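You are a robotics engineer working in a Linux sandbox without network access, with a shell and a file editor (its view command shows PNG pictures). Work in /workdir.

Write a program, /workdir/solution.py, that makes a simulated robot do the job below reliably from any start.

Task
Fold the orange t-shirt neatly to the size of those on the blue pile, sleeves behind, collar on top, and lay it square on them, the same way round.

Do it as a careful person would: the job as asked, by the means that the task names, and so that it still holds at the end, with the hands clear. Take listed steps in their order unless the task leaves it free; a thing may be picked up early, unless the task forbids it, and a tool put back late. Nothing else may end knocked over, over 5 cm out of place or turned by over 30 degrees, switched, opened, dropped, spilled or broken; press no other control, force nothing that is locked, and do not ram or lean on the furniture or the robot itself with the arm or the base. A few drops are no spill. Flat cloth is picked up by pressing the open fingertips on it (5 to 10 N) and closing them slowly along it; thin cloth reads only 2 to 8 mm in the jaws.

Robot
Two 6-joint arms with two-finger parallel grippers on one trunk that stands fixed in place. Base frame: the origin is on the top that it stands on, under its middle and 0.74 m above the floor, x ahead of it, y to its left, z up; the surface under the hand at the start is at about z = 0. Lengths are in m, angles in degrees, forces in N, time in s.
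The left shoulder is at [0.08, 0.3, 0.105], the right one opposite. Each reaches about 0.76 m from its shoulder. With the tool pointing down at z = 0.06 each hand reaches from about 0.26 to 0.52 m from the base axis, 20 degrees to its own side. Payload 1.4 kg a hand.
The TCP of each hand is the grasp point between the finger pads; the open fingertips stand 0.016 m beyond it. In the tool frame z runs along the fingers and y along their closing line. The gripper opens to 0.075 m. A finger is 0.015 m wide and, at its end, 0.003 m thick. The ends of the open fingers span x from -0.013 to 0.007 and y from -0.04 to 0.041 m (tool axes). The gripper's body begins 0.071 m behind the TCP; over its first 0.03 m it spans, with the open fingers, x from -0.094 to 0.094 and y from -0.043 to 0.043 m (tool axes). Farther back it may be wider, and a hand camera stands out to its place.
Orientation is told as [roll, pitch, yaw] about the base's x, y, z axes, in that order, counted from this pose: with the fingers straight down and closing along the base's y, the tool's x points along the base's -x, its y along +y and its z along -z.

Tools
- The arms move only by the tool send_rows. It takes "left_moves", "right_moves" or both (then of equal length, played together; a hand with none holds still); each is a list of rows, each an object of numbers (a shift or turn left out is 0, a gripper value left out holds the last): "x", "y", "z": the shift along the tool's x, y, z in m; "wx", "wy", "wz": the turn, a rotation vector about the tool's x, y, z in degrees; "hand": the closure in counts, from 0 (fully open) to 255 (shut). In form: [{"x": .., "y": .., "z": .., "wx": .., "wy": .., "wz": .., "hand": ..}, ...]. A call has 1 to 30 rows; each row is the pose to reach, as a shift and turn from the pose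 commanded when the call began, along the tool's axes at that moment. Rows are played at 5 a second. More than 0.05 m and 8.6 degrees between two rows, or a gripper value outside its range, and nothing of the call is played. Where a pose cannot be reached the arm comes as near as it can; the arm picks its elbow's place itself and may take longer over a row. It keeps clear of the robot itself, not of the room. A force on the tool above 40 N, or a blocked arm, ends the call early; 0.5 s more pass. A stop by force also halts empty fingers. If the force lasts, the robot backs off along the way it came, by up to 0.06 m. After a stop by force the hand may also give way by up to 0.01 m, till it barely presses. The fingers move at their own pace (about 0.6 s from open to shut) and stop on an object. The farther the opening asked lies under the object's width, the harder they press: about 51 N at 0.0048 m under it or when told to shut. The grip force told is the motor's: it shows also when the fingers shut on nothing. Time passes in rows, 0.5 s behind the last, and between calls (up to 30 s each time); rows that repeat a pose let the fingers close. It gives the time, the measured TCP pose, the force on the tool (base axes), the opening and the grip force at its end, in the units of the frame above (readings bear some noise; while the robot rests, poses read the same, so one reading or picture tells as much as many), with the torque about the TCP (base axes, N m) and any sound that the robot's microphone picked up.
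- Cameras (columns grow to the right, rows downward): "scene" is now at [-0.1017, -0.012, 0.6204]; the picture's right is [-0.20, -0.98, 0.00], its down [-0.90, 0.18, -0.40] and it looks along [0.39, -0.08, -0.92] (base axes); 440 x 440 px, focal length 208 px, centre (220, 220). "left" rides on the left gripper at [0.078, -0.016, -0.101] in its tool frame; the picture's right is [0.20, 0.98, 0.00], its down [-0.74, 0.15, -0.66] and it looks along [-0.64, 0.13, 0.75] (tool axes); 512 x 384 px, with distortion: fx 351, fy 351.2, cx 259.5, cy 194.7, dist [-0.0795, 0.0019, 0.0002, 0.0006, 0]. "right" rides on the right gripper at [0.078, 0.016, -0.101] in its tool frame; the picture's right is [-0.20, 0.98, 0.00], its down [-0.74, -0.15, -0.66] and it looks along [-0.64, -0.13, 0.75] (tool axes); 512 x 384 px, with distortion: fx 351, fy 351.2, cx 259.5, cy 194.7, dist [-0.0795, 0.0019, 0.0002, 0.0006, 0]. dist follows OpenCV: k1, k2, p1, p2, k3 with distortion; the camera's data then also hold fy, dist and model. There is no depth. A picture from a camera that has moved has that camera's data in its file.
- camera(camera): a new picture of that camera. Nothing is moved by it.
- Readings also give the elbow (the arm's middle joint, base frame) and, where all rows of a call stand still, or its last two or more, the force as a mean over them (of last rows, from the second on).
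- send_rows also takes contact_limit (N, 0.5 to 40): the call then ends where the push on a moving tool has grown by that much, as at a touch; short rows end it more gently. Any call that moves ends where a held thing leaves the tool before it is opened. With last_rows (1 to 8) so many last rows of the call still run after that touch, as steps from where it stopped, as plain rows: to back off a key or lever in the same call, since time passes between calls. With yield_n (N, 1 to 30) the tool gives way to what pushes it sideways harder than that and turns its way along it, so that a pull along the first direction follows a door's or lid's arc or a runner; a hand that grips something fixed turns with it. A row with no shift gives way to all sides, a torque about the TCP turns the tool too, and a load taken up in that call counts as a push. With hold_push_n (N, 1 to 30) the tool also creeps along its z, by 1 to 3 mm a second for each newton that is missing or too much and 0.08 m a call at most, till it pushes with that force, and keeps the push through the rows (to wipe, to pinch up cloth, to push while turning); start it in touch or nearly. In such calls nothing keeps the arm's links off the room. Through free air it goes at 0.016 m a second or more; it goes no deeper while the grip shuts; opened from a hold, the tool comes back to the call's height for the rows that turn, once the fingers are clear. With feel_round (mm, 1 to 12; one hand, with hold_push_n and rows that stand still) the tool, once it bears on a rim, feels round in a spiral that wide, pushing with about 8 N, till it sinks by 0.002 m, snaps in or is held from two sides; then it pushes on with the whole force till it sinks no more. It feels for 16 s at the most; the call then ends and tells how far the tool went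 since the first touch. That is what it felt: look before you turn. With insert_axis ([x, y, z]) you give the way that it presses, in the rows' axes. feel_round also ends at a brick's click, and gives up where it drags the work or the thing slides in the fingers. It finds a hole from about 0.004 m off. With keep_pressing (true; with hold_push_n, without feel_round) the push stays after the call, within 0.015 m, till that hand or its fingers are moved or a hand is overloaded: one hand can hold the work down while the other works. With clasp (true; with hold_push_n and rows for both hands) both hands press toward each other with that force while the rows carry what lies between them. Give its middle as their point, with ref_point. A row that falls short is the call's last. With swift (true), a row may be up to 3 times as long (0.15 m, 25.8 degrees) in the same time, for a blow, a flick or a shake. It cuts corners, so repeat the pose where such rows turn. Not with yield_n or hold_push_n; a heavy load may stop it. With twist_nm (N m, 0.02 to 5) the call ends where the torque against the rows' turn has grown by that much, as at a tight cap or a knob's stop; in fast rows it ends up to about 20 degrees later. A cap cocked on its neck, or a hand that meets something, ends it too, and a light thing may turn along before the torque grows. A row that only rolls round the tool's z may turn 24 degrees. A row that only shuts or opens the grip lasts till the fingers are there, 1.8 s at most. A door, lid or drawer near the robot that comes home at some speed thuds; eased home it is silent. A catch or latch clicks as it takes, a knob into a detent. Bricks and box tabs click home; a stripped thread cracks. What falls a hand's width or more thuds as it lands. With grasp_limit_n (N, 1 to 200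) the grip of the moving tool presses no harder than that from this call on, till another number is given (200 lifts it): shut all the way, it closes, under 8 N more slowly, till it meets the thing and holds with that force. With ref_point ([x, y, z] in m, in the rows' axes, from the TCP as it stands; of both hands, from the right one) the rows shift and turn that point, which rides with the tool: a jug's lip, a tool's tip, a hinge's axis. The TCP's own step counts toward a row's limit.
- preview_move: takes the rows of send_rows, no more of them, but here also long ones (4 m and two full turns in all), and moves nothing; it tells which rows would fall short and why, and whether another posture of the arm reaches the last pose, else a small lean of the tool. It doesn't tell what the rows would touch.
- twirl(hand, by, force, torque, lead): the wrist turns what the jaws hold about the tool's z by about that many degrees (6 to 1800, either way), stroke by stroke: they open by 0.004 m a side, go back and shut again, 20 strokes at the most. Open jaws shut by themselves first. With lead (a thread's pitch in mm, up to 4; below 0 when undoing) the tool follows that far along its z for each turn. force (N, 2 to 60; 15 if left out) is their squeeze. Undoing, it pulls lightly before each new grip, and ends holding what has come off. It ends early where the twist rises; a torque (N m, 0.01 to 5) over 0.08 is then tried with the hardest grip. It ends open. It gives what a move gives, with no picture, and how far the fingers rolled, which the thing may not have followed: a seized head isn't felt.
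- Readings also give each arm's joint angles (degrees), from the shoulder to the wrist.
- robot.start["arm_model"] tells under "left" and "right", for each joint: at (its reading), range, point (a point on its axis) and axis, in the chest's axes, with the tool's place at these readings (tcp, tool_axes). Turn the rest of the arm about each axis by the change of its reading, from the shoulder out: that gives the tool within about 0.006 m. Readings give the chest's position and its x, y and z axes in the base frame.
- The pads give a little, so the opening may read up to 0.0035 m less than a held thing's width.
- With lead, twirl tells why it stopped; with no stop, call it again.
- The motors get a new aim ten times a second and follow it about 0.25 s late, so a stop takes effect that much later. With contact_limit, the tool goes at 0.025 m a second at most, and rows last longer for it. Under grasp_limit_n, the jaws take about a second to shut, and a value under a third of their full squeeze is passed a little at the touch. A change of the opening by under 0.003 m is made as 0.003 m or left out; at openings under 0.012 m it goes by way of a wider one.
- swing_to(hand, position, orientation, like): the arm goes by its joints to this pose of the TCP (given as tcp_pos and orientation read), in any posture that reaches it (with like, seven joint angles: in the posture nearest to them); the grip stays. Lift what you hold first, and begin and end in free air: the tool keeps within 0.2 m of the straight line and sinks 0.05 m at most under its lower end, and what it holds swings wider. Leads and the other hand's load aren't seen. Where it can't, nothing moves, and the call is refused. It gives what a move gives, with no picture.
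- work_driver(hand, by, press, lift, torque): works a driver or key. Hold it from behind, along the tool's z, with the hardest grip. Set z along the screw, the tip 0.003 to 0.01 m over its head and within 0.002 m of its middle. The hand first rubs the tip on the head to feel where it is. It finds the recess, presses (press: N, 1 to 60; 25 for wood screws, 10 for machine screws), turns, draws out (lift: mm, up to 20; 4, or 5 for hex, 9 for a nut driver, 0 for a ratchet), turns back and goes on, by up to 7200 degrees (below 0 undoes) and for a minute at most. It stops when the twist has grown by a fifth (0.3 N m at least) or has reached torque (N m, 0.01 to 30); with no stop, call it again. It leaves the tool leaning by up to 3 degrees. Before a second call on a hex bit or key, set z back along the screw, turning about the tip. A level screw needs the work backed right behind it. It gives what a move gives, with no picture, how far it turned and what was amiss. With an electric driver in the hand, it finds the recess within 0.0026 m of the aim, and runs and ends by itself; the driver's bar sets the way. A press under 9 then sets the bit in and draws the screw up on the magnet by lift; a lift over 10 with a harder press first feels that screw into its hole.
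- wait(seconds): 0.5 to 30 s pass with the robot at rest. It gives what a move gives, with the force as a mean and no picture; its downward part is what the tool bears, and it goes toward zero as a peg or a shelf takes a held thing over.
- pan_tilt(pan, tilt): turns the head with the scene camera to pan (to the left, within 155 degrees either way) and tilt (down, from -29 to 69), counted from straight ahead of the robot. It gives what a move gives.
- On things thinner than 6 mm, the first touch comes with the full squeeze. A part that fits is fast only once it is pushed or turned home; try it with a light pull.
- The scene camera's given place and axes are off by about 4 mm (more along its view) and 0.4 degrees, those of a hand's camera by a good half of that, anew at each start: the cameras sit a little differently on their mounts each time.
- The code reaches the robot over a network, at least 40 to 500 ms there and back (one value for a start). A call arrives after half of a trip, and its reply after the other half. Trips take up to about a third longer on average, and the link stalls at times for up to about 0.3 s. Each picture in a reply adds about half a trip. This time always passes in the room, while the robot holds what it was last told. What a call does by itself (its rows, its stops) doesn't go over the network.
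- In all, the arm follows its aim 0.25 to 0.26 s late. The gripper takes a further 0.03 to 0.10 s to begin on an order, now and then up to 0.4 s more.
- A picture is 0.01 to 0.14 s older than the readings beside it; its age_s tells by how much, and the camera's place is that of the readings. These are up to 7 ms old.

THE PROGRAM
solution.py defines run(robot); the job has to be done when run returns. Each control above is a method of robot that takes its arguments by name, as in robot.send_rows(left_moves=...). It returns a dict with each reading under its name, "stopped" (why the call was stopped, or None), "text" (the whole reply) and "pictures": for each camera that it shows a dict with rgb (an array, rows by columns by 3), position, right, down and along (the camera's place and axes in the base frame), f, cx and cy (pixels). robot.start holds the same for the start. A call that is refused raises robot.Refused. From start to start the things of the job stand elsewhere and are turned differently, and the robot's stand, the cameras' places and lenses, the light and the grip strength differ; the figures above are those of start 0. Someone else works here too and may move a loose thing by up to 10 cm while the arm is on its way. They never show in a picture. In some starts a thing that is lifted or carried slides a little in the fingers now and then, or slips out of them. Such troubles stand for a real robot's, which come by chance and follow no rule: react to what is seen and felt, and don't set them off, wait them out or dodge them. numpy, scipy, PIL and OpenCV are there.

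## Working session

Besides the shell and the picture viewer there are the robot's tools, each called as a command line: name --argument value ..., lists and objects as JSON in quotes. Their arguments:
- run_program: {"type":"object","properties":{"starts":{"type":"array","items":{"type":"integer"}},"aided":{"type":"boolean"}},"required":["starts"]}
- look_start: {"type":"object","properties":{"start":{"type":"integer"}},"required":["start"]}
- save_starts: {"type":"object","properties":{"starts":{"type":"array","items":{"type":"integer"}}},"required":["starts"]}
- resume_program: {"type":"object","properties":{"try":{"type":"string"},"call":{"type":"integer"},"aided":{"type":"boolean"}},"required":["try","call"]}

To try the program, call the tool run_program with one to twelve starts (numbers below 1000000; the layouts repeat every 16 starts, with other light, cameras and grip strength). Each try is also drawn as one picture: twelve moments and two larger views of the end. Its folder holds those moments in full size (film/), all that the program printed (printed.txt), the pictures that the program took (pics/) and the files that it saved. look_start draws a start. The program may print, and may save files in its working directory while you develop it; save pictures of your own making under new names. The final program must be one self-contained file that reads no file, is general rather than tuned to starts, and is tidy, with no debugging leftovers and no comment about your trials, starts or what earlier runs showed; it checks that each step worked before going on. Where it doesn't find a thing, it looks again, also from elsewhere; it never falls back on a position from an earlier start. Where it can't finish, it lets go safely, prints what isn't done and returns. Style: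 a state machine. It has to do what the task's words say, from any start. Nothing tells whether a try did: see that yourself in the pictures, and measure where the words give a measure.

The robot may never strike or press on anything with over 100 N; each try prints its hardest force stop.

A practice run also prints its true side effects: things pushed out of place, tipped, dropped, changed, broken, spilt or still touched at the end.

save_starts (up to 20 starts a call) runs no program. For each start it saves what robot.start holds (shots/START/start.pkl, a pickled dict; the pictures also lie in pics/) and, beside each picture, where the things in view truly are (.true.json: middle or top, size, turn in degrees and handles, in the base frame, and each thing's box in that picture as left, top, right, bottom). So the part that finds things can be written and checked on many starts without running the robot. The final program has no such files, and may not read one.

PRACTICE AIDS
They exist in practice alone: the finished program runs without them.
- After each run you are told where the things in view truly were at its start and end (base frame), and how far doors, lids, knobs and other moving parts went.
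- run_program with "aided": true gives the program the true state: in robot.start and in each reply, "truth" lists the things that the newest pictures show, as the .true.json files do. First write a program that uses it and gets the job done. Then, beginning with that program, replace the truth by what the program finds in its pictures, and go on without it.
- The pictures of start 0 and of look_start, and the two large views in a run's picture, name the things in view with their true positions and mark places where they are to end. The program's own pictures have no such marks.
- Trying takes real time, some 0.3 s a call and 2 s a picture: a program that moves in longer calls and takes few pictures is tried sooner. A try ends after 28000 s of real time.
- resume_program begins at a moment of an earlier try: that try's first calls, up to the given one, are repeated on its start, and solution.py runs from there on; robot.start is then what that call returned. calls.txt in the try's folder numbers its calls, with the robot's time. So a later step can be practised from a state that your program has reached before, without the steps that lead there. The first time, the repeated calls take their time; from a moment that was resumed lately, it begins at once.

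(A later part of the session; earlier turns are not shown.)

```bash
cd /workdir; cat src/d_moves.py src/e_plan.py
```

```text
# ---------------------------------------------------------------- handling cloth

PRESS_Z = -0.004                            # aimed at this far under the top, the fingertips press with 5 to 10 N
PRESS_LAG = (0.003, 0.022)                  # and stay above their aim by this much, and this share of their reach
HEAP_TOP = 0.025
ROLL_LIMIT = np.radians(105)
HANG_CLEAR, SWING_OUT = 0.055, 0.02         # hanging cloth clears the table by this; it is swung out beyond its place


def azimuth(side, xy):
    return heading(np.asarray(xy)[..., :2] - ARM_BASE[side])


def wrist_pose(side, tip, pitch, roll=0.0):
    return tip, wrist_frame(side, tip, np.array([pitch, 0.0, roll]))


PARKED = {side: wrist_pose(side, np.array([0.4, 0.31 * SIGN[side], 0.34]), np.radians(-22)) for side in SIDES}


def park(hands, sides=SIDES):
    """Takes the hands up and out of the scene camera's way."""
    sides = [side for side in sides if side in hands.adrift or np.linalg.norm(hands.tip(side) - PARKED[side][0]) > 0.002]
    up = {side: [(at(hands.tip(side)[:2], max(hands.tip(side)[2], 0.15)), None, FULL_OPENING)] for side in sides}
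    if hands.adrift & set(sides):
        hands.follow(up)
        for side in sorted(sides, key=lambda side: -SIGN[side] * hands.tip(side)[1]):
            hands.swing(side, *PARKED[side])
    elif sides:
        hands.follow({side: up[side] + [(*PARKED[side], None)] for side in sides}, step=0.12, swift=True)


class Grip:
    """A pinch at a spot. At a border one finger stays on the spot and the other sweeps in from outside."""

    def __init__(self, spot, inward, opening=0.048, slack=90, border=True, floor=0.0):
        self.spot, self.inward, self.opening, self.slack, self.border = spot, unit(inward), opening, slack, border
        self.frame, self.floor = None, floor

    def tip(self, frame, opening, z):
        closing = frame[..., 1]
        return at(self.spot, self.floor + z) - closing * (closing[..., :2] @ self.inward)[..., None] * self.border * opening / 2

    def pose(self, opening, z):
        return self.tip(self.frame, opening, z), self.frame, opening

    def choices(self, table, side, goal, turn):
        """The frames that can make it, with their costs; afterwards the hand goes to goal and turns by turn."""
        twist, flip, tilt = (np.radians(values.ravel()) for values in np.meshgrid(
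            np.linspace(-self.slack, self.slack, 2 * int(np.ceil(self.slack / 15)) + 1), (-90, 90), np.arange(-50, 51, 5)))
        lean = turned(-at(left_of(self.inward), 0), np.radians(4) * self.border)
        frames = lean @ tool_frame(heading(self.inward) + twist + flip, tilt)
        tips = self.tip(frames, self.opening, 0.0)
        usable = table.usable(side, tips, frames) & table.usable(side, tips + [0, 0, 0.04], frames)
        roll = solve_arm(side, tips, frames)[0][:, 5]
        last_roll = roll - turn + azimuth(side, goal) - azimuth(side, self.spot)
        costs = 2 * tilt ** 2 + 0.3 * np.abs(tilt) + 0.6 * np.abs(twist) + 0.02 * roll ** 4
        costs += 0.5 * np.maximum(0, np.abs(last_roll) - ROLL_LIMIT)
        best = [k for k in costs.argsort() if usable[k]][:120]
        if not best:
            raise Trouble(f"the {side} hand cannot pinch at {self.spot.round(3)}")
        return frames[best], costs[best]


def choose_frames(hands, grips, goals, turn=0.0):
    """Gives each grip the frame that suits it, the two arms clear of each other."""
    options = {side: grips[side].choices(hands.table, side, goals[side], turn) if side in grips
               else (hands.aim[side][1][None], np.zeros(1)) for side in SIDES}
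    balls = {side: arm_balls(side, grips[side].tip(frames, grips[side].opening, 0.02) if side in grips
                             else hands.tip(side)[None], frames) for side, (frames, _) in options.items()}
    room = room_between(balls["left"][:, None], balls["right"])
    costs = options["left"][1][:, None] + options["right"][1] + 60 * np.maximum(0, 0.03 - room)
    best = np.unravel_index(costs.argmin(), costs.shape)
    if room[best] < 2 * ARM_ROOM:
        raise Trouble("the hands would be in each other's way")
    for side, k in zip(SIDES, best):
        if side in grips:
            grips[side].frame = options[side][0][k]


def pinch(hands, grips, patch):
    """Each hand looks at its spot, presses its open fingertips on it and closes them; an empty one tries again."""
    hands.follow({side: [grip.pose(grip.opening, z) for z in (0.12, 0.07)] for side, grip in grips.items()},
                 step=0.12, swift=True)
    waiting = dict(grips)
    for attempt in range(3):
        hands.follow({side: [grip.pose(grip.opening, 0.032)] for side, grip in waiting.items()})
        for side, grip in waiting.items():
            if attempt > 0:
                grip.spot = grip.spot + 0.009 * grip.inward * grip.border
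            elif patch is not None:
                grip.spot = sighted(hands, side, grip.spot, patch, grip.floor + CLOTH_TOP)
        press = dict.fromkeys(waiting, PRESS_Z - 0.002 * attempt)
        hands.follow({side: [grip.pose(grip.opening, z) for z in (0.03, 0.015, 0.005, press[side], press[side])]
                      for side, grip in waiting.items()})
        hands.robot.note("touch", {s: (hands.lag(s).round(4).tolist(), hands.reading[s + "_ft_force"][2]) for s in waiting})  # DBG
        for side, grip in waiting.items():
            wanted = np.polyval(PRESS_LAG[::-1], np.linalg.norm(grip.spot - ARM_BASE[side])) * (1 + 0.2 * attempt)
            press[side] -= np.clip(wanted + hands.lag(side)[2], -0.012, 0.008 if patch is not None else 0.0)
        steps = int(max(grip.opening for grip in waiting.values()) / 0.0095) + 1
        hands.follow({side: [grip.pose(opening, press[side]) for opening in np.linspace(grip.opening, 0, steps + 1)[1:]]
                      + [grip.pose(0, z) for z in (press[side] + 0.0015, press[side] + 0.003, max(press[side], 0) + 0.006, 0.022)]
                      for side, grip in waiting.items()})
        hands.robot.note("held", {s: hands.width(s) for s in waiting})  # DBG
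        waiting = {side: grip for side, grip in grips.items() if not hands.holds(side)}
        if not waiting:
            return
    raise Trouble("the fingers keep closing on nothing")


def sighted(hands, side, spot, patch, height):
    """Where this hand has to be sent to come to the spot, as its own camera sees it."""
    picture = hands.picture(side)
    hidden = finger_pixels(picture, *hands.measured(side), hands.width(side))
    shift, fit = seen_shift(picture, hidden, is_orange, patch, height, spot)
    hands.robot.note("shift", side, shift, "fit %.2f" % fit, "lag", hands.lag(side).round(4), "tilt %.0f" % np.degrees(np.arccos(-hands.aim[side][1][2, 2])))  # DBG
    if fit < 0.3:
        raise Trouble("the shirt is no longer where it was seen")
    return spot + shift + 0.5 * hands.lag(side)[:2]


def let_go(hands, sides, gap=0.028):
    paths = {}
    for side in sides:
        tip, fingers = hands.tip(side), hands.aim[side][1][:, 2]
        paths[side] = [(tip - back * fingers + [0, 0, up], None, opening) for back, up, opening in (
            (0, 0.002, gap), (0.008, 0.003, gap), (0.03, 0.005, gap), (0.04, 0.035, 0.06))]
    hands.follow(paths)


def fold_over(hands, inward, reach):
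    """Carries each pinched edge in an arc over a line that lies reach inward of it, and lets go."""
    paths = {}
    for side, radius in reach.items():
        spot, frame, radius = hands.tip(side)[:2], hands.aim[side][1], radius - 0.004
        lean = np.radians(30) if radius < 0.08 else 0.0
        paths[side] = [(at(spot + radius * (1 - np.cos(angle)) * inward, 0.012 + 0.8 * radius * np.sin(angle)),
                        turned(at(left_of(inward), 0), lean * angle / np.pi) @ frame, None)
                       for angle in np.radians(np.arange(30, 181, 30))]
    hands.follow(paths, step=0.03)
    let_go(hands, reach)


def sight_goals(hands, grips, goals, way, patch):
    """The empty hands try the places that they are to come to later, arriving along way; returns the corrected places."""
    hands.follow({side: [(at(goals[side] - back * way, z), grip.frame, 0.02) for back, z in ((0.06, 0.13), (0.03, 0.085))]
                  for side, grip in grips.items()}, step=0.12, swift=True)
    hands.follow({side: [(at(goals[side], 0.04), grip.frame, None)] for side, grip in grips.items()})
    seen = {side: sighted(hands, side, goals[side], patch, CLOTH_TOP) for side in grips}
    hands.follow({side: [(at(goals[side], 0.1), grip.frame, None)] for side, grip in grips.items()}, step=0.12, swift=True)
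    return seen


def fold_back(hands, goals, way):
    """Draws the strip forward as far as is needed, carries its shoulders back along way to the goals, and lets go."""
    taut = {side: 0.004 * unit(goals[side] - goals[other(side)]) for side in SIDES}
    arc = ((0.3, 0.13), (0.2, 0.175), (0.1, 0.15), (0.03, 0.085), (0, 0.034))
    hands.follow({side: [(at(hands.tip(side)[:2], 0.05), None, None)]
                  + [(at(goal + taut[side] - back * way, z), None, None) for back, z in arc]
                  for side, goal in goals.items()}, step=0.035)
    hands.picture("left")  # DBG
    slipped = not all(hands.holds(side) for side in SIDES)
    comb = ((0, 0, 0), (0.008, 0, 0.028), (0.008, 0, 0.028), (0.02, 0.004, 0.028), (0.035, 0.016, 0.028), (0.04, 0.05, 0.028))
    hands.follow({side: [(hands.tip(side) + at(ahead * way, up), None, opening) for ahead, up, opening in comb] for side in SIDES})
    if slipped:
        raise Trouble("a shoulder slipped out of the fingers")


class Held:
    """Cloth in the hands. A station gives their middle, its height, the slant of their line from y, and the pitch."""

    def __init__(self, hands, sides):
        self.hands, self.sides = hands, sides
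        tips = np.array([hands.tip(side)[:2] for side in sides])
        self.middle, self.span = tips.mean(0), np.linalg.norm(tips[0] - tips[-1])
        self.slant = heading(-left_of(tips[0] - tips[-1])) if len(sides) == 2 else 0.0
        self.rolls = {side: wrist_angles(side, *hands.aim[side])[2] - azimuth(side, hands.tip(side)) + self.slant
                      for side in sides}

    def paths(self, stations):
        paths = {side: [] for side in self.sides}
        for middle, z, slant, pitch in stations:
            for side in self.sides:
                tip = at(middle + SIGN[side] * self.span / 2 * left_of(direction(slant)), z)
                roll = np.clip(self.rolls[side] + azimuth(side, tip) - slant, -ROLL_LIMIT, ROLL_LIMIT)
                paths[side].append((*wrist_pose(side, tip, np.radians(pitch), roll), None))
        return paths

    def go(self, stations, step=0.045, swift=False):
        self.hands.follow(self.paths(stations), step, swift)

    def whole(self):
        return all(self.hands.holds(side) for side in self.sides)

    def measured_span(self):
        return np.linalg.norm(self.hands.measured("left")[0] - self.hands.measured("right")[0])

    def pull_taut(self, station, step):
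        """Widens the span till the arms lag behind it."""
        while len(self.sides) == 2 and self.whole() and self.span < 0.55:
            self.hands.robot.note("span %.3f lag %.4f" % (self.span, self.span - self.measured_span()))  # DBG
            if self.span - self.measured_span() > 0.011:
                self.span = self.measured_span() + 0.001
                return
            self.span += step
            self.go([station])

    def hang(self, lay, depth, step):
        """Lifts the cloth free of the table and pulls it taut."""
        middle = np.array([0.4, np.clip(lay.middle[1], -0.08, 0.08)])
        station = (middle, depth + HANG_CLEAR, 0.5 * lay.slant, -25)
        self.go([(self.middle, 0.12, self.slant, -80),
                 ((self.middle + middle) / 2, 0.75 * depth, (self.slant + station[2]) / 2, -45), station], 0.07, swift=True)
        self.pull_taut(station, step)

    def lay_down(self, lay, depth):
        """Shakes the cloth out, swings its lower end outward, draws it flat toward the robot and lets go."""
        top, start = depth + HANG_CLEAR, max(depth - 0.145, 0.2)
        for short in (0, 0.02, 0.04, 0.07, 0.1):
            far = depth + SWING_OUT - short
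            strokes = [(start, top - drop, -25) for drop in (0, 0.09, 0, 0.09, 0, 0, 0)]
            strokes += [(out, top, -25) for out in np.linspace(start, far, 4)[1:]]
            strokes += [(min(z + 0.003, far - 0.75 * (top - z)), z, np.interp(z, (0.08, top), (-80, -25)))
                        for z in np.linspace(top, 0.09, round(top / 0.06))[1:]]
            strokes += [(0.055, 0.055, -83), (0.027, 0.03, -87), (0.01, 0.017, -91), (0.0, 0.006, -95)]
            try:
                rows = self.hands.plan(self.paths([(lay.middle + out * direction(lay.slant), z, lay.slant, pitch)
                                                   for out, z, pitch in strokes]), 0.1, swift=True)
            except Trouble as trouble:
                self.hands.robot.note("lay shortened", short, trouble)  # DBG
                self.span -= short / 4
                continue
            self.hands.robot.note("lay", lay.middle.round(3), np.degrees(lay.slant).round(), "depth %.3f" % depth, len(strokes), len(rows[self.sides[0]]))  # DBG
            self.hands.play(rows, swift=True)
            return let_go(self.hands, self.sides)
        raise Trouble("the cloth cannot be laid where there is room for it")


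# ---------------------------------------------------------------- where to take the shirt and where to lay it

BARRED = 20.0
SHOULDER_HOLD, HEM_HOLD, SLEEVE_HOLD = np.array([[0.12, 0.06], [0.14, 0.405], [0.223, 0.112]])
HANDLES = np.array([SHOULDER_HOLD, SHOULDER_HOLD * [-1, 1], HEM_HOLD * [-1, 1], HEM_HOLD, SLEEVE_HOLD, SLEEVE_HOLD * [-1, 1]])
TOP_HOLDS, HEM_HOLDS, SIDE_HOLDS = [(0, 1), (1, 0), (4, 5), (5, 4)], [(2, 3), (3, 2)], [(0, 3), (3, 0), (1, 2), (2, 1)]
HOLDS = TOP_HOLDS + HEM_HOLDS + SIDE_HOLDS                              # the left hand's handle, then the right one's
FOLD_HOLD = np.array([[0.112, 0.052], [0.112, 0.406]])                  # on the first fold's line: shoulder, hem
SLEEVE_END, HEM_CORNER = np.array([0.245, 0.113]), np.array([0.16, 0.413])
STRIP_SHOULDER = np.array([0.072, 0.053])
SHIRT_SPOTS = np.vstack([SHIRT_RIM[::4], SHIRT_MIDDLE + 0.55 * (SHIRT_RIM[::8] - SHIRT_MIDDLE)])
ROBOT_FEET = [Oblong((0.06, y), (0, 1), 0.21, 0.1) for y in (0.3, -0.3)] + [Oblong((0.01, 0), (0, 1), 0.1, 0.1)]


class Lay:
    """Where the hands end when they lay cloth down; it then lies beyond them, toward slant. May hold arrays."""

    def __init__(self, middle, slant):
        self.middle, self.slant = middle, slant

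    def __getitem__(self, index):
        return Lay(self.middle[index], self.slant[index])

    def place(self, spots):
        """From (to the left along the hands' line, out from it) to the table."""
        out = direction(self.slant)[..., None, :]
        return self.middle[..., None, :] + spots[:, :1] * left_of(out) + spots[:, 1:] * out

    def ends(self, span):
        return dict(zip(SIDES, self.place(np.array([[span / 2, 0], [-span / 2, 0]]))))


def as_held(hold, uv):
    """Points of the shirt in a lay's terms when it is held at these two points; and whether it then lies face up."""
    middle, line = hold.mean(0), unit(hold[0] - hold[1])
    sense = np.sign(left_of(line) @ (SHIRT_MIDDLE - middle))
    return (uv - middle) @ np.c_[line, sense * left_of(line)], sense > 0


def hanging_depth(hold):
    return as_held(hold, SHIRT_OUTLINE)[0][:, 1].max()


def loose_depth(span):
    """How far down cloth may hang that is held at two unknown points this far apart."""
    return np.clip(0.59 - 0.55 * span, 0.32, 0.43)


class Planner:
    """Knows what each place on the table costs, and the cheapest way from any hold on the shirt to its first fold."""

    def __init__(self, table):
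        self.table = table
        x, y = np.moveaxis(MAP_XY, -1, 0)
        self.inside = np.minimum.reduce([table.far - x, table.edge["left"] - y, table.edge["right"] + y])
        self.clear = np.minimum.reduce([thing.distance(MAP_XY) for thing in ROBOT_FEET + [table.pile]])
        self.reach = {side: self._reach(side) for side in SIDES}
        awkward = BARRED * ((self.inside < 0.02) | (self.clear < 0.03)) + 10 * np.maximum(0, 0.06 - self.clear)
        self.pinching = {side: self.reach[side] + awkward for side in SIDES}
        self.lying = 25 * np.clip(1 - self.clear / 0.025, 0, 1) + 4 * np.clip(-self.inside / 0.05 + 0.2, 0, 3)
        x, y, slant = np.meshgrid(np.arange(0.12, 0.42, 0.015), np.arange(-0.3, 0.31, 0.015),
                                  np.radians(np.arange(-70, 71, 7)))
        self.lays = Lay(np.c_[x.ravel(), y.ravel()], slant.ravel())
        self.collar_hand = "left" if table.pile.centre[1] > 0 else "right"
        self.first_side = SIGN[self.collar_hand]
        self.fold_hold = self.by_hand(FOLD_HOLD * [self.first_side, 1])
        self.fold_lay, self.usual_lay = self._fold_lay(), self.loose_lay(0.34)[0]
        self.to_go, self.best_lay = self._routes()

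    def by_hand(self, shoulder_and_hem):
        """The two in the order left hand, right hand."""
        return shoulder_and_hem[::self.first_side]

    def _reach(self, side):
        """How far the tool has to lean to get down at each place, squared."""
        stride = 10
        angles = np.radians(np.stack(np.meshgrid((0, -90, 90), np.arange(-130, -39, 9), (-25, 0, 25),
                                                 indexing="ij"), -1)[..., [1, 2, 0]].reshape(3, -1, 3))
        spots = at(MAP_XY[stride // 2::stride, stride // 2::stride], 0.0)
        near = np.linalg.norm(spots[..., :2] - ARM_BASE[side], axis=-1) < 0.7
        tips, angles = np.broadcast_arrays(spots[near][:, None, None], angles)
        frames = wrist_frame(side, tips, angles)
        lean = np.where(self.table.usable(side, tips, frames), np.arccos(-frames[..., 2, 2].clip(-1, 1)), 9).min(-1)
        costs = np.full(near.shape, BARRED)
        costs[near] = np.minimum(BARRED, 0.8 * (lean[:, 0] ** 2 + lean[:, 1:].min(-1) ** 2))
        costs += 10 * np.maximum(0, np.linalg.norm(spots[..., :2] - ARM_BASE[side], axis=-1) - 0.5)
        return cv2.resize(costs, MAP_SHAPE[::-1])

    def pair_cost(self, left, right):
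        slant = heading(-left_of(left - right))
        return (sample(self.pinching["left"], left) + sample(self.pinching["right"], right)
                + 0.2 * slant ** 2 + BARRED * (np.abs(slant) > np.radians(100)))

    def lay_costs(self, span, depth, spots):
        """For each lay: the hands' reach at both ends of their way, and the room that the cloth finds."""
        costs = sample(self.lying, self.lays.place(spots)).mean(-1) + 0.15 * self.lays.slant ** 2
        for side, sign in SIGN.items():
            end, top = np.moveaxis(self.lays.place(np.array([[sign * span / 2, 0], [sign * span / 2, depth + SWING_OUT]])), 1, 0)
            stretch = np.hypot(np.linalg.norm(top - ARM_BASE[side], axis=-1) - SHOULDER[0], depth + HANG_CLEAR - SHOULDER[1])
            costs += 0.7 * sample(self.pinching[side], end) + 30 * np.maximum(0, stretch - 0.715)
            costs += 60 * np.maximum(0, sign * top[:, 1] + 0.07 - self.table.room[side])
            costs += 30 * np.maximum(0, 0.27 - np.linalg.norm(top - ARM_BASE[side], axis=-1))
        return costs

    def _hold_costs(self, hold):
        spots = as_held(hold, SHIRT_SPOTS)[0]
        spots[:, 1] = np.abs(spots[:, 1])
        return self.lay_costs(np.linalg.norm(hold[0] - hold[1]), hanging_depth(hold), spots)

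    def _placed(self, hold, uv):
        return np.moveaxis(self.lays.place(as_held(hold, uv)[0]), 1, 0)

    def loose_lay(self, span):
        """The lay for cloth of unknown shape, with its far corners on the table and in reach, and the span for it."""
        options = []
        for used in np.linspace(span, min(span, 0.34), 5):
            spots = np.array([[along * min(used, 0.55 - 0.7 * out), out] for along in np.linspace(-0.54, 0.54, 7) for out in (0, 0.1, 0.2, 0.3)])
            far = self.lays.place(spots[3::4])
            costs = np.minimum(*(sample(self.reach[side], far) for side in SIDES)).clip(0, 2).mean(-1)
            costs += self.lay_costs(used, loose_depth(span), spots) + 12 * (span - used)
            options.append((costs.min(), self.lays[costs.argmin()], used))
        return min(options, key=lambda option: option[0])[1:]

    def _fold_lay(self):
        """The first fold's lay leaves the other side in reach, and the shoulders in reach of both hands."""
        hold, second = self.fold_hold, np.array([SLEEVE_END, HEM_CORNER]) * [-self.first_side, 1]
        costs = self._hold_costs(hold)
        for side, spot in zip(SIDES, self._placed(hold, self.by_hand(second))):
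            costs += sample(self.reach[side], spot) + 15 * np.maximum(0, 0.025 - sample(self.inside, spot))
            costs += 30 * np.maximum(0, 0.04 - sample(self.clear, spot))
        one, two = self._placed(hold, np.array([STRIP_SHOULDER, STRIP_SHOULDER * [-1, 1]]))
        costs += np.minimum(self.pair_cost(one, two), self.pair_cost(two, one))
        return self.lays[costs.argmin()]

    def _routes(self):
        """For each hold: the cost of getting from it to the first fold, and the lay that leads there."""
        own, onward, folding = [], [], []
        for hold in HOLDS:
            points = HANDLES[list(hold)]
            own.append(1 + self._hold_costs(points))
            handles = self._placed(points, HANDLES)
            onward.append([self.pair_cost(handles[left], handles[right]) + BARRED * (hold in TOP_HOLDS and (left, right) not in HEM_HOLDS)
                           for left, right in HOLDS])
            ready = as_held(points, points)[1] and hold not in TOP_HOLDS and (self.first_side < 0) not in hold
            folding.append(2 * self.pair_cost(*self._placed(points, self.fold_hold)) + (0 if ready else np.inf))
        to_go = np.full(len(HOLDS), np.inf)
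        for _ in range(4):
            totals = np.array(own) + np.minimum(folding, (np.array(onward) + to_go[:, None]).min(1))
            to_go = totals.min(1)
        return to_go, self.lays[totals.argmin(1)]
```

```bash
cd /workdir; cat src/f_job.py; for f in dev/end0.py dev/e5.py dev/tow.py dev/e6.py dev/dbg.py dev/cap.py dev/mk.sh; do echo "#### $f"; cat $f; done
```

```text
# ---------------------------------------------------------------- the job

STRIP_WIDTH = 0.185
CORNER_BITE = 0.028
HEAP_AREA = 0.042
MOST_LAYS, MOST_TROUBLES = 14, 8


class Take:
    """A way to take the shirt up: the state that does it, the grips, and where the shirt is then laid."""

    def __init__(self, state, grips, lay, hold=None, trusts=None):
        self.state, self.grips, self.lay, self.hold, self.trusts = state, grips, lay, hold, trusts

    def feasible(self, hands):
        spots = [grip.spot for grip in self.grips.values()]
        line = spots[0] - spots[-1]
        turn = self.lay.slant - heading(-left_of(line)) if line.any() else 0.0
        try:
            choose_frames(hands, self.grips, self.lay.ends(np.linalg.norm(line)), turn)
        except Trouble:
            return False
        return True

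    def repeats(self, missed):
        spots = [grip.spot for grip in self.grips.values()]
        return any(len(old) == len(spots) and np.abs(np.subtract(old, spots)).max() < 0.02 for old in missed)


class Job:
    """The state machine: each state is a method that does one step and returns the next state."""

    def __init__(self, robot):
        self.robot, self.table = robot, Table()
        self.hands = Hands(robot, self.table)
        self.planner = self.picture = self.shirt = self.take = None
        self.expected = None                # the way from collar to hem, where the last lay tells it
        self.missed = []                    # spots at which the cloth, as it lies now, could not be pinched
        self.ends = []                      # where the hands last let go, and how surely each held a corner
        self.holds_used = []
        self.lays = 0

    def look(self):
        """A top view with the hands out of the way; notices when the pile has been moved."""
        park(self.hands)
        self.picture = picture = self.hands.picture("scene")
        if self.planner is None:
            measure_table(self.table, picture)
        pile = find_pile(picture, self.table.pile_top)
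        if pile is not None and (self.planner is None or pile.length * pile.width > 0.036
                                 and np.linalg.norm(pile.centre - self.table.pile.centre) > 0.02):
            self.table.pile = pile
            self.planner = Planner(self.table)
            self.robot.note("pile", pile.centre.round(3), np.degrees(heading(pile.axis)).round(), pile.length, pile.width, self.table.far, self.table.edge, self.table.room)  # DBG
        return top_view(picture, CLOTH_TOP)

    def survey(self):
        self.robot.pan_tilt(pan=0, tilt=55)
        return self.assess

    def assess(self):
        """Chooses the best thing to do with the shirt as it lies, of those that the arms can do."""
        view = self.look()
        self.shirt = shirt = Shirt(view, self.expected)
        if shirt.score < 0.55 and self.expected is not None:
            self.shirt, self.expected = shirt, _ = Shirt(view), None
        corners = corners_of(shirt.patch)
        self.robot.note("FIT %.2f up %d exp %d" % (shirt.score, shirt.face_up, self.expected is not None), [float(round(shirt.shows(uv, 0.05), 2)) for uv in HANDLES], "hem %.2f" % shirt.shows([0, SHIRT_LENGTH], 0.15))  # DBG
        self.lays += 1
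        if self.lays > MOST_LAYS: return None
        for self.take in itertools.chain(self.takes_to_fold(), self.takes_to_turn(corners), self.takes_to_spread(view)):
            if self.take.feasible(self.hands) and not self.take.repeats(self.missed):
                save_top(self.robot, view, "%s%s_%.2f%s" % (self.take.state.__name__[:4], "" if self.take.hold is None else "%d%d" % HOLDS[self.take.hold], shirt.score, "U" if shirt.face_up else "D"), [g.spot for g in self.take.grips.values()], [shirt.point(SHIRT_OUTLINE)] if shirt.score > 0.55 else [])  # DBG
                return self.take.state
        raise Trouble("no hand can get at the shirt")

    def takes_to_fold(self):
        shirt, hold = self.shirt, self.planner.fold_hold
        if (shirt.face_up and shirt.score > 0.8 and min(shirt.shows(uv, 0.06) for uv in hold) > 0.75
                and self.planner.pair_cost(*shirt.point(hold)) < 3):
            grips = [Grip(spot, shirt.across, opening=0.04, slack=15, border=False) for spot in shirt.point(hold)]
            yield Take(self.fold_first_side, dict(zip(SIDES, grips)), self.planner.fold_lay)

    def takes_to_turn(self, corners):
        """Two of the shoulders, sleeves and hem corners, those first that lead to the first fold soonest."""
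        shirt, handles = self.shirt, {}
        for k, uv in enumerate(HANDLES if shirt.score > (0.66 if self.expected is None else 0.55) else []):
            spot = shirt.point(uv)
            tip, inward, _ = min(corners, key=lambda corner: np.linalg.norm(corner[0] + CORNER_BITE * corner[1] - spot))
            astray = np.linalg.norm(tip + CORNER_BITE * inward - spot)
            if k < 2 and shirt.shows(uv, 0.045) > 0.8:
                handles[k] = Grip(spot, shirt.down)
            elif k >= 4 and astray < 0.06 or k in (2, 3) and astray < 0.04 and shirt.shows([0, SHIRT_LENGTH], 0.15) > 0.5:
                handles[k] = Grip(tip + CORNER_BITE * inward, inward)
        costs = {k: self.planner.to_go[k] + 0.7 * self.holds_used.count(k) + self.planner.pair_cost(handles[left].spot, handles[right].spot)
                 for k, (left, right) in enumerate(HOLDS) if left in handles and right in handles}
        self.robot.note("holds", {HOLDS[k]: float(c.round(1)) for k, c in costs.items()})  # DBG
        for k in sorted(costs, key=costs.get):
            if costs[k] < BARRED:
                yield Take(self.turn_over, {side: handles[end] for side, end in zip(SIDES, HOLDS[k])}, self.planner.best_lay[k], hold=k)

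    def takes_to_spread(self, view):
        """Two points far apart that are likely corners of the shirt, or else one that a hand can get."""
        heaped = self.shirt.patch.sum() * CELL ** 2 < HEAP_AREA
        tips, inwards, sharpness = map(np.array, zip(*corners_of(orange_patch(top_view(self.picture, HEAP_TOP)) if heaped else self.shirt.patch)))
        grips = [Grip(tip + 0.035 * inward, inward, 0.065, floor=0.008) if heaped else Grip(tip + CORNER_BITE * inward, inward)
                 for tip, inward in zip(tips, inwards)]
        hung = distance_to_segment(tips, self.ends[0][0], self.ends[-1][0] + 1e-6) if self.ends else np.ones(len(tips))
        trusts, fresh = 0.3 * sharpness + 0.7 * hung / hung.max(), np.ones(len(tips), bool)
        for end, trust in self.ends:
            held = np.linalg.norm(tips - end, axis=1) < 0.06
            trusts[held], fresh[held] = trust * (0.8 + 0.2 * sharpness[held]), False
        merits = {}
        for i, j in itertools.permutations(range(len(grips)), 2):
            span = np.linalg.norm(grips[i].spot - grips[j].spot)
            if span > 0.12 and (fresh[i] or fresh[j]):
                merits[("left", i), ("right", j)] = (trusts[i] + trusts[j] + min(span, 0.45)
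                                                     - 0.5 * self.planner.pair_cost(grips[i].spot, grips[j].spot))
        for side, k in itertools.product(SIDES, range(len(grips))):
            merits[(side, k),] = trusts[k] - 2 - 0.3 * sample(self.planner.pinching[side], grips[k].spot)
        self.robot.note("corners", [(g.spot.round(2).tolist(), float(round(t, 2))) for g, t in zip(grips, trusts)], max(merits, key=merits.get))  # DBG
        for picks in sorted(merits, key=merits.get, reverse=True):
            yield Take(self.spread, {side: grips[k] for side, k in picks}, self.planner.usual_lay, trusts=[trusts[k] for _, k in picks])

    def pick_up(self):
        self.missed.append([grip.spot for grip in self.take.grips.values()])
        pinch(self.hands, self.take.grips, self.shirt.patch if self.shirt.patch.sum() * CELL ** 2 >= HEAP_AREA else None)
        self.ends, self.missed, self.expected = [], [], None
        return Held(self.hands, tuple(self.take.grips))

    def spread(self):
        """Hangs the cloth up by two of its corners and lays it out."""
        held = self.pick_up()
        held.hang(self.take.lay, 0.43, 0.04)
        wide, depth = held.span > 0.455, loose_depth(held.span)
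        lay, held.span = self.planner.loose_lay(held.span)
        held.lay_down(lay, depth)
        self.ends = [(lay.ends(held.span)[side], trust * (0.95 if wide else 0.55)) for side, trust in zip(held.sides, self.take.trusts)]
        return self.assess

    def turn_over(self):
        """Hangs the shirt up by shoulders or hem corners and lays it down flat."""
        lay, hold = self.take.lay, HANDLES[list(HOLDS[self.take.hold])]
        depth = hanging_depth(hold)
        self.holds_used.append(self.take.hold)
        held = self.pick_up()
        held.hang(lay, depth, 0.015)
        held.lay_down(lay, depth)
        self.ends = [(end, 0.6) for end in lay.ends(held.span).values()]
        self.expected = unit(np.subtract(*lay.place(as_held(hold, np.array([[0, 1], [0, 0]]))[0])))
        return self.assess

    def fold_first_side(self):
        """Hangs the shirt up by the first fold's line and lays it face down, that side on its back."""
        depth = hanging_depth(self.planner.fold_hold)
        held = self.pick_up()
        held.hang(self.take.lay, depth, 0.008)
        held.lay_down(self.take.lay, depth)
        return self.fold_second_side

    def fold_second_side(self):
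        """Takes the far sleeve and hem corner and turns that side over."""
        view, planner = self.look(), self.planner
        shirt = Shirt(view, -planner.first_side * left_of(direction(planner.fold_lay.slant)), face_up=False)
        u, v = (shirt.own(outline_of(shirt.patch)) * [planner.first_side, 1]).T
        on_edge = (u > 0.04) & (v > 0.06) & (v < 0.39)
        slope, offset = np.polyfit(v[on_edge], u[on_edge], 1)
        edge = offset + slope * np.array([0.05, 0.41])
        line = shirt.point(np.c_[planner.first_side * (edge - edge.mean() - STRIP_WIDTH / 2), [0.05, 0.41]])
        inward = planner.first_side * shirt.across
        line += 0.5 * (edge.mean() - STRIP_WIDTH / 2) * inward
        sleeve, hem = np.argmax(-u - (v > 0.22)), np.argmax(v - u)
        spots = shirt.point(np.array([[u[sleeve] + 0.028, v[sleeve]], [u[hem] + 0.02, v[hem] - 0.014]]) * [planner.first_side, 1])
        self.robot.note("FOLD1 fit %.2f" % shirt.score, "edge", edge.round(3), "dev %.3f" % np.abs(u - offset - slope * v)[on_edge].max(), "sleeve", u[sleeve], v[sleeve], "hem", u[hem], v[hem])  # DBG
        save_top(self.robot, view, "second_%.2f" % shirt.score, spots, [shirt.point(SHIRT_OUTLINE), line])  # DBG
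        if np.abs(edge - STRIP_WIDTH / 2).max() > 0.03 or u[hem] > -0.13 or v[hem] < 0.39:
            return self.assess
        grips = {side: Grip(spot, inward, opening=0.04, slack=25) for side, spot in zip(SIDES, planner.by_hand(spots))}
        reach = {side: distance_to_segment(grip.spot, *(line + [[-1], [1]] * (line[1] - line[0])))[0] for side, grip in grips.items()}
        choose_frames(self.hands, grips, {side: grip.spot + 2 * reach[side] * inward for side, grip in grips.items()})
        pinch(self.hands, grips, shirt.patch)
        fold_over(self.hands, inward, reach)
        return self.inspect_strip

    def inspect_strip(self):
        view = self.look()
        patch = orange_patch(view)
        strip = enclosing_oblong(MAP_XY[patch][::3], self.planner.first_side * left_of(direction(self.planner.fold_lay.slant)))
        self.robot.note("STRIP", strip.centre.round(3), np.degrees(heading(strip.axis)).round(), "%.3f x %.3f fill %.2f" % (strip.length, strip.width, patch.sum() * CELL ** 2 / strip.length / strip.width))  # DBG
        save_top(self.robot, view, "strip", [], [[strip.point(a * strip.length / 2, b * strip.width / 2) for a, b in ((1, 1), (1, -1), (-1, -1), (-1, 1), (1, 1))]])  # DBG
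        return None

    def recover(self):
        """Lays down what the hands hold and opens them."""
        hands = self.hands
        holding = tuple(side for side in SIDES if hands.holds(side))
        height = max((hands.tip(side)[2] for side in holding), default=0)
        try:
            if height > 0.15:
                park(hands, [side for side in SIDES if side not in holding])
                held = Held(hands, holding)
                lay, held.span = self.planner.loose_lay(held.span)
                held.lay_down(lay, np.clip(height - HANG_CLEAR, 0.3, 0.42))
        finally:
            hands.follow({side: [(hands.tip(side) + [0, 0, 0.003], None, FULL_OPENING)] * 3 for side in SIDES})
        return self.assess


def run(robot):
    robot = Spy(robot)  # DBG
    job = Job(robot)
    state, troubles = job.survey, 0
    while state is not None and troubles < MOST_TROUBLES:
        robot.note("STATE", state.__name__)  # DBG
        if robot.clock > TIME_CAP: break  # DBG
        try:
            state = state()
        except (Trouble, robot.r.Refused) as trouble:
            robot.note("TROUBLE", trouble)  # DBG
            print(f"{state.__name__}: {trouble}")
            state, troubles = job.recover, troubles + 1
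        except Exception:  # DBG
            robot.note("EXC", traceback.format_exc()); print("EXC"); break  # DBG
#### dev/end0.py
TIME_CAP=1e9
def begin(robot):
    robot=Spy(robot); job=Job(robot); view=job.look(); return robot,job,job.hands,view
def shoulder_grips(job,view,toward,left_on_left):
    patch=orange_patch(view); strip=enclosing_oblong(MAP_XY[patch][::3],toward)
    job.robot.note('strip',strip.centre,np.degrees(heading(strip.axis)),strip.length,strip.width)
    grips={}
    for side in SIDES:
        k=SIGN[side]*(1 if left_on_left else -1)
        grips[side]=Grip(strip.point(strip.length/2-0.047,k*(strip.width/2-0.024)),-direction(heading(strip.axis)+k*np.radians(20)),opening=0.046,slack=15)
    save_top(job.robot,view,'strip',[g.spot for g in grips.values()])
    return strip,grips,patch
def peek(hands,side,target,dist=0.3,elev=45,shoot=True):
    az=azimuth(side,target); look=at(np.cos(np.radians(elev))*direction(az),-np.sin(np.radians(elev)))
    tip,frame=wrist_pose(side,np.array(target)-(dist-0.14)*look+[0,0,0.04],np.radians(-elev-35))
    hands.follow({side:[(tip,frame,FULL_OPENING)]},0.12,swift=True)
    if shoot: hands.picture(side)
def rigid(hands,sides):
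    """returns path maker: moves the held points as one body; pose = (middle, z, turn)"""
    tips={s:hands.tip(s)[:2] for s in sides}; mid=np.mean(list(tips.values()),0); F={s:hands.aim[s][1] for s in sides}
    def paths(poses,spread=0.003):
        return {s:[(at(m+(turned([0,0,1],t)@at((tips[s]-mid)+spread*unit(tips[s]-mid),0))[:2],z),turned([0,0,1],t)@F[s],None) for m,z,t in poses] for s in sides}
    return mid,paths
def comb(hands,sides,way):
    hands.follow({s:[(hands.tip(s)+at(way*q,z),None,o) for q,z,o in ((0,0,0.),(0,0,0.025),(0,0,0.025),(0.012,0.002,0.025),(0.025,0.012,0.025),(0.035,0.05,0.025),(0.035,0.08,0.025))] for s in sides})
def packet_of(job,toward,h=0.012):
    job.look(); view=top_view(job.picture,h); patch=orange_patch(view); p=enclosing_oblong(MAP_XY[patch][::3],toward)
    job.robot.note('packet',p.centre.round(3),np.degrees(heading(p.axis)).round(),'%.3f x %.3f fill %.2f'%(p.length,p.width,patch.sum()*CELL**2/p.length/p.width))
    save_top(job.robot,view,'packet',[],[[p.point(a*p.length/2,b*p.width/2) for a,b in ((1,1),(1,-1),(-1,-1),(-1,1),(1,1))]])
    return p,patch
#### dev/e5.py
FLOP=True
def cross(robot,job,hands,view,V=0.045,Q=0.02,D=0.12):
    patch=orange_patch(view); strip=enclosing_oblong(MAP_XY[patch][::3],[-0.4,-1]); a=strip.axis; way=-a
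    grips={s:Grip(strip.point(strip.length/2-V,-SIGN[s]*(strip.width/2-0.026)),-direction(heading(a)-SIGN[s]*np.radians(15)),opening=0.042,slack=15) for s in SIDES}
    travel=strip.length-V-Q-D
    goals={s:g.spot-travel*a for s,g in grips.items()}; mid=(goals['left']+goals['right'])/2
    choose_frames(hands,grips,goals)
    goals={'left':goals['left']+[-0.01,0.004],'right':goals['right']+[0,0.002]}
    pinch(hands,grips,patch)
    spot={s:hands.tip(s)[:2] for s in SIDES}; out={s:unit(goals[s]-goals[other(s)]) for s in SIDES}
    hands.follow({s:[(at(spot[s],0.05),None,None)]+[(at(goals[s]+back/0.3*(spot[s]+(travel-0.3)*way-goals[s])+0.005*out[s],z),None,None) for back,z in ((0.3,0.13),(0.2,0.175),(0.1,0.15),(0.03,0.08),(0,0.032))] for s in SIDES},0.035)
    hands.follow({s:[(hands.tip(s)+[0,0,z],None,0.06) for z in (0,0,0.02,0.06)] for s in SIDES}) if FLOP else let_go(hands,SIDES,0.035)
    return a
def rake(robot,job,hands,p,side,up=0.004):
    a=p.axis; start=p.point(-p.length/2+0.085,0); end=p.point(-p.length/2-0.03,0)
    g=Grip(start,left_of(a),opening=0.055,slack=10,border=False); choose_frames(hands,{side:g},{side:end})
    hands.follow({side:[g.pose(0.055,z) for z in (0.12,0.05)]},0.12,swift=True)
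    hands.follow({side:[g.pose(0.055,z) for z in (0.03,0.015,0.004,0.004)]})
    z=hands.measured(side)[0][2]; robot.note('touch z %.4f'%z,hands.lag(side),hands.reading[side+'_ft_force']); hands.picture(side)
    hands.follow({side:[(at(start,z+up+0.003),None,None),(at(start,z+up),None,None),(at((start+end)/2,z+up),None,None)]},0.02); robot.note('z %.4f'%hands.measured(side)[0][2]); hands.picture(side)
    hands.follow({side:[(at(end,z+up),None,None),(at(end-0.01*a,z+0.04),None,None)]},0.02)
def run(robot):
    robot,job,hands,view=begin(robot)
    try:
        a=cross(robot,job,hands,view)
        p,_=packet_of(job,a)
        rake(robot,job,hands,p,'left',0.008)
        p,_=packet_of(job,a)
        peek(hands,'right',at(p.centre,0.02),0.3,40); park(hands)
    except Exception as e:
        robot.note('EXC',traceback.format_exc()); print('EXC',e)
#### dev/tow.py
TOW_BITE, TOW_BAR = 0.04, 0.16
def tow_path(table, side, packet, goal):
    """Poses of the tail point (xy, heading) that bring the packet to the goal, closed end first, and their cost."""
    start, end = (body.point(body.length / 2 - TOW_BITE - TOW_BAR, 0) for body in (packet, goal))
    lead, trail, first, last = (values.reshape(-1, 1) for values in np.meshgrid(
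        np.linspace(0.04, 0.34, 6), np.linspace(0.04, 0.34, 6), np.radians(np.arange(-90, 91, 30)), np.radians(np.arange(-110, 111, 10))))
    out, into, t = heading(packet.axis) + first, heading(goal.axis) + last, np.linspace(0, 1, 21)[:, None]
    knots = [start, start + lead[..., None] * direction(out), end - trail[..., None] * direction(into), end]
    tails = (1 - t) ** 3 * knots[0] + 3 * t * (1 - t) ** 2 * knots[1] + 3 * t ** 2 * (1 - t) * knots[2] + t ** 3 * knots[3]
    ways = heading((1 - t) ** 2 * (knots[1] - knots[0]) + 2 * t * (1 - t) * (knots[2] - knots[1]) + t ** 2 * (knots[3] - knots[2]))
    pivot = np.linspace(0, 1, 6)[1:]
    angles = np.unwrap(np.concatenate([out - first * pivot[::-1], ways, into - last * pivot], 1))
    tails = np.pad(tails, ((0, 0), (5, 5), (0, 0)), mode="edge")
    ahead, aside = direction(angles), left_of(direction(angles))
    hand = tails + TOW_BAR * ahead
    reach = np.linalg.norm(hand - ARM_BASE[side], axis=-1)
    costs = 30 * np.maximum(0, 0.19 - reach).max(1) + 15 * np.maximum(0, reach - 0.47).max(1) + 30 * np.maximum(0, 0.13 - hand[..., 0]).max(1)
    turns = np.abs(np.diff(angles))
    costs += 0.25 * turns.sum(1) + 0.3 * last[:, 0] ** 2 + 0.1 * first[:, 0] ** 2 + (turns[:, 5:-5] ** 2).sum(1)
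    for sign in (-1, 1):
        edge = (hand + sign * packet.width / 2 * aside)[..., None, :] + np.linspace(TOW_BITE, TOW_BITE - packet.length, 4)[:, None] * ahead[..., None, :]
        costs += 20 * np.maximum(0, 0.01 - np.min([foot.distance(edge) for foot in ROBOT_FEET], 0)).max((1, 2))
        inside = np.minimum.reduce([table.far - edge[..., 0], table.edge["left"] - edge[..., 1], table.edge["right"] + edge[..., 1]])
        gaps = table.pile.distance(edge)
        costs += 10 * (np.maximum(0, -inside) * (gaps > 0.03)).max((1, 2))
        costs += 20 * np.maximum(0, np.minimum(np.minimum.accumulate(gaps[..., 0], 1), 0.01) - np.maximum(gaps[..., 1:].min(-1), -0.01)).max(1) 
    best = costs.argmin()
    return tails[best], angles[best], costs[best], np.degrees([first[best, 0], last[best, 0]])
#### dev/e6.py
def true_pose(robot):
    t=robot.tee(); c=np.array(t['corners'])[:,:2]; n=np.array(t['neck'])[:2]; h=np.array(t['own_corners'])[:2,:2].mean(0); m=c.mean(0)
    e=[c[1]-c[0]+c[2]-c[3],c[2]-c[1]+c[3]-c[0]]; e=max(e+[-e[0],-e[1]],key=lambda v:unit(v)@(m-n)); w=abs((c[2]-c[0])@left_of(unit(e)))
    b=[x for x in robot.truth if 'blue' in x['name']]
    robot.note('TRUE mid',m.round(3),'head %.0f'%np.degrees(heading(e)),'size %.3f x %.3f'%(np.linalg.norm(e)/2,w),'neck',n,'hem',h.round(3),'top',t['top_z'],[(x['centre'][:2],x['yaw']) for x in b])
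    return m,heading(e),n
def press_move(robot,hands,side,centre,line,shift,turn,floor,depth=0.005):
    g=Grip(centre,line,opening=0.075,slack=90,border=False,floor=floor); choose_frames(hands,{side:g},{side:centre+shift},turn)
    hands.follow({side:[g.pose(0.075,z) for z in (0.12,0.05)]},0.12,swift=True)
    hands.follow({side:[g.pose(0.075,z) for z in (0.03,0.015,0.002,0.002)]})
    z=hands.measured(side)[0][2]; robot.note('touch z %.4f'%z,hands.lag(side).round(4),hands.reading[side+'_ft_force'])
    hands.follow({side:[(at(centre+t*shift,z-depth),turned([0,0,1],t*turn)@g.frame,None) for t in (0,0.33,0.67,1,1)]},0.015)
    robot.note('end',hands.lag(side).round(4),hands.reading[side+'_ft_force'])
    hands.follow({side:[(hands.tip(side)+[0,0,0.05],None,None)]})
def run(robot):
    robot,job,hands,view=begin(robot)
    try:
        pile=job.table.pile; side='right'
        view=top_view(job.picture,0.018); patch=orange_patch(view); p=enclosing_oblong(MAP_XY[patch][::3],[-0.4,-1]); a=p.axis
        if robot.tee(): true_pose(robot)
        robot.note('seen',p.centre.round(3),np.degrees(heading(a)),p.length,p.width)
        goal=Oblong(pile.centre,-pile.axis,p.length,p.width)
        tails,ang,c,sw=tow_path(job.table,side,p,goal); robot.note('plan',c,sw); H=tails+TOW_BAR*direction(ang)
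        grips={side:Grip(p.point(p.length/2-TOW_BITE,0),-a,opening=0.055,slack=10)}
        choose_frames(hands,grips,{side:H[-1]},ang[-1]-ang[0]); pinch(hands,grips,patch); F=grips[side].frame
        front=np.stack([H+0.04*direction(ang)+k*0.1*left_of(direction(ang)) for k in (-1,0,1)],1)
        gap=np.minimum.accumulate(pile.distance(front).min(1)); Z=np.interp(gap,(-0.07,-0.02,0.04,0.1),(0.075,0.1,0.1,0.04))
        for i in range(5,len(H),4):
            hands.follow({side:[(at(H[k],Z[k]),turned([0,0,1],ang[k]-ang[0])@F,None) for k in range(i,min(i+4,len(H)))]},0.03); k=min(i+3,len(H)-1)
            hands.picture('scene'); robot.note('hand',H[k].round(3),'z %.3f'%Z[k],'tail',tails[k].round(3),'ang %.0f'%np.degrees(ang[k])); true_pose(robot)
        hands.follow({side:[(at(H[-1],0.06),None,None)]}); let_go(hands,[side],0.035)
        packet_of(job,goal.axis,0.06); m,h,n=true_pose(robot)
        press_move(robot,hands,side,m,left_of(goal.axis),pile.centre-m,heading(goal.axis)-h+np.radians(20),0.042)
        packet_of(job,goal.axis,0.06); m,h,n=true_pose(robot)
        press_move(robot,hands,side,m,left_of(goal.axis),-0.04*goal.axis,0.,0.042)
        packet_of(job,goal.axis,0.06); m,h,n=true_pose(robot)
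    except Exception as e:
        robot.note('EXC',traceback.format_exc()); print('EXC',e)
#### dev/dbg.py
import os,time,pickle,warnings,traceback,json
warnings.simplefilter('ignore')
START=int(''.join(ch for ch in os.getcwd().split('start')[-1].split('_')[0] if ch.isdigit()) or 0) if 'start' in os.getcwd() else -1
class Spy:
    def __init__(s,r): s.r=r; s.start=r.start; s.n=0; s.log=open('log.txt','w'); s.truth=r.start.get('truth'); s.t0=time.time(); s.clock=0
    def note(s,*a): print('#%d t%.0f'%(s.n,s.clock),*a,file=s.log,flush=True)
    def __getattr__(s,name):
        def f(**k):
            s.n+=1
            try: r=getattr(s.r,name)(**k)
            except Exception as e:
                print(s.n,name,'REFUSED',e,file=s.log,flush=True); raise
            s.clock=r.get('clock',s.clock)
            if r.get('truth') is not None: s.truth=r['truth']
            msg=''
            if 'left_tcp_pos' in r:
                for h in ('left','right'):
                    if h+'_moves' in k or k.get('hand')==h: msg+=' %s %s F%s w%.4f g%.0f'%(h[0].upper(),r[h+'_tcp_pos'],r[h+'_ft_force'],r[h+'_gripper_width'],r[h+'_grip_force'])
                if name=='send_rows': msg+=' n=%d'%len(k.get('left_moves') or k.get('right_moves'))
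            if r.get('stopped'): msg+=' STOP '+str(r['stopped'])
            if name=='send_rows':
                extra=[l for l in r['text'].split('\n') if not l.startswith(('left_','right_','chest','clock','head pan','left joints allow','right joints allow'))]
                if extra: msg+=' | '+' | '.join(extra)
            if name=='camera':
                pickle.dump({'pic':r['pictures'][k['camera']],'truth':r.get('truth')},open('cam%03d.pkl'%s.n,'wb'))
                msg+=' '+k['camera']
                for t in r.get('truth') or []:
                    if 'orange' in t['name']: msg+=' oc %s neck %s open %s top %s'%(t.get('own_corners'),t.get('neck'),t.get('lies_open'),t.get('top_z'))
            print('  %d %s t%.1f w%.0f%s'%(s.n,name,s.clock,time.time()-s.t0,msg),file=s.log,flush=True)
            return r
        return f
    def tee(s):
        t=[x for x in s.truth or [] if 'orange' in x['name']]
        return t[0] if t else None
def save_top(spy,view,tag,pts=(),lines=(),truth=True):
    im=np.ascontiguousarray(view[...,::-1]).copy()
    t=spy.tee() if truth else None
    if t and 'own_corners' in t:
        for p,c,l in zip(t['own_corners']+[t['neck']],[(0,255,0)]*2+[(255,255,0)]*2+[(255,0,255)],'01234'):
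            cv2.circle(im,tuple(int(v) for v in to_cell(np.array(p[:2]))),3,c,-1)
    for p in pts: cv2.drawMarker(im,tuple(int(v) for v in to_cell(np.array(p[:2]))),(0,0,255),cv2.MARKER_CROSS,9,1)
    for l in lines: cv2.polylines(im,[to_cell(np.array(l)[:,:2]).round().astype(np.int32)],False,(255,255,255),1)
    cv2.imwrite('t%03d_%s.jpg'%(spy.n,tag),im[50:410,50:550],[cv2.IMWRITE_JPEG_QUALITY,92])
#### dev/cap.py
TIME_CAP=210
#### dev/mk.sh
#!/bin/bash
cd /workdir; cat src/*.py dev/dbg.py "$@" > solution.py; python3 -c "import ast;ast.parse(open('solution.py').read())"; date
```

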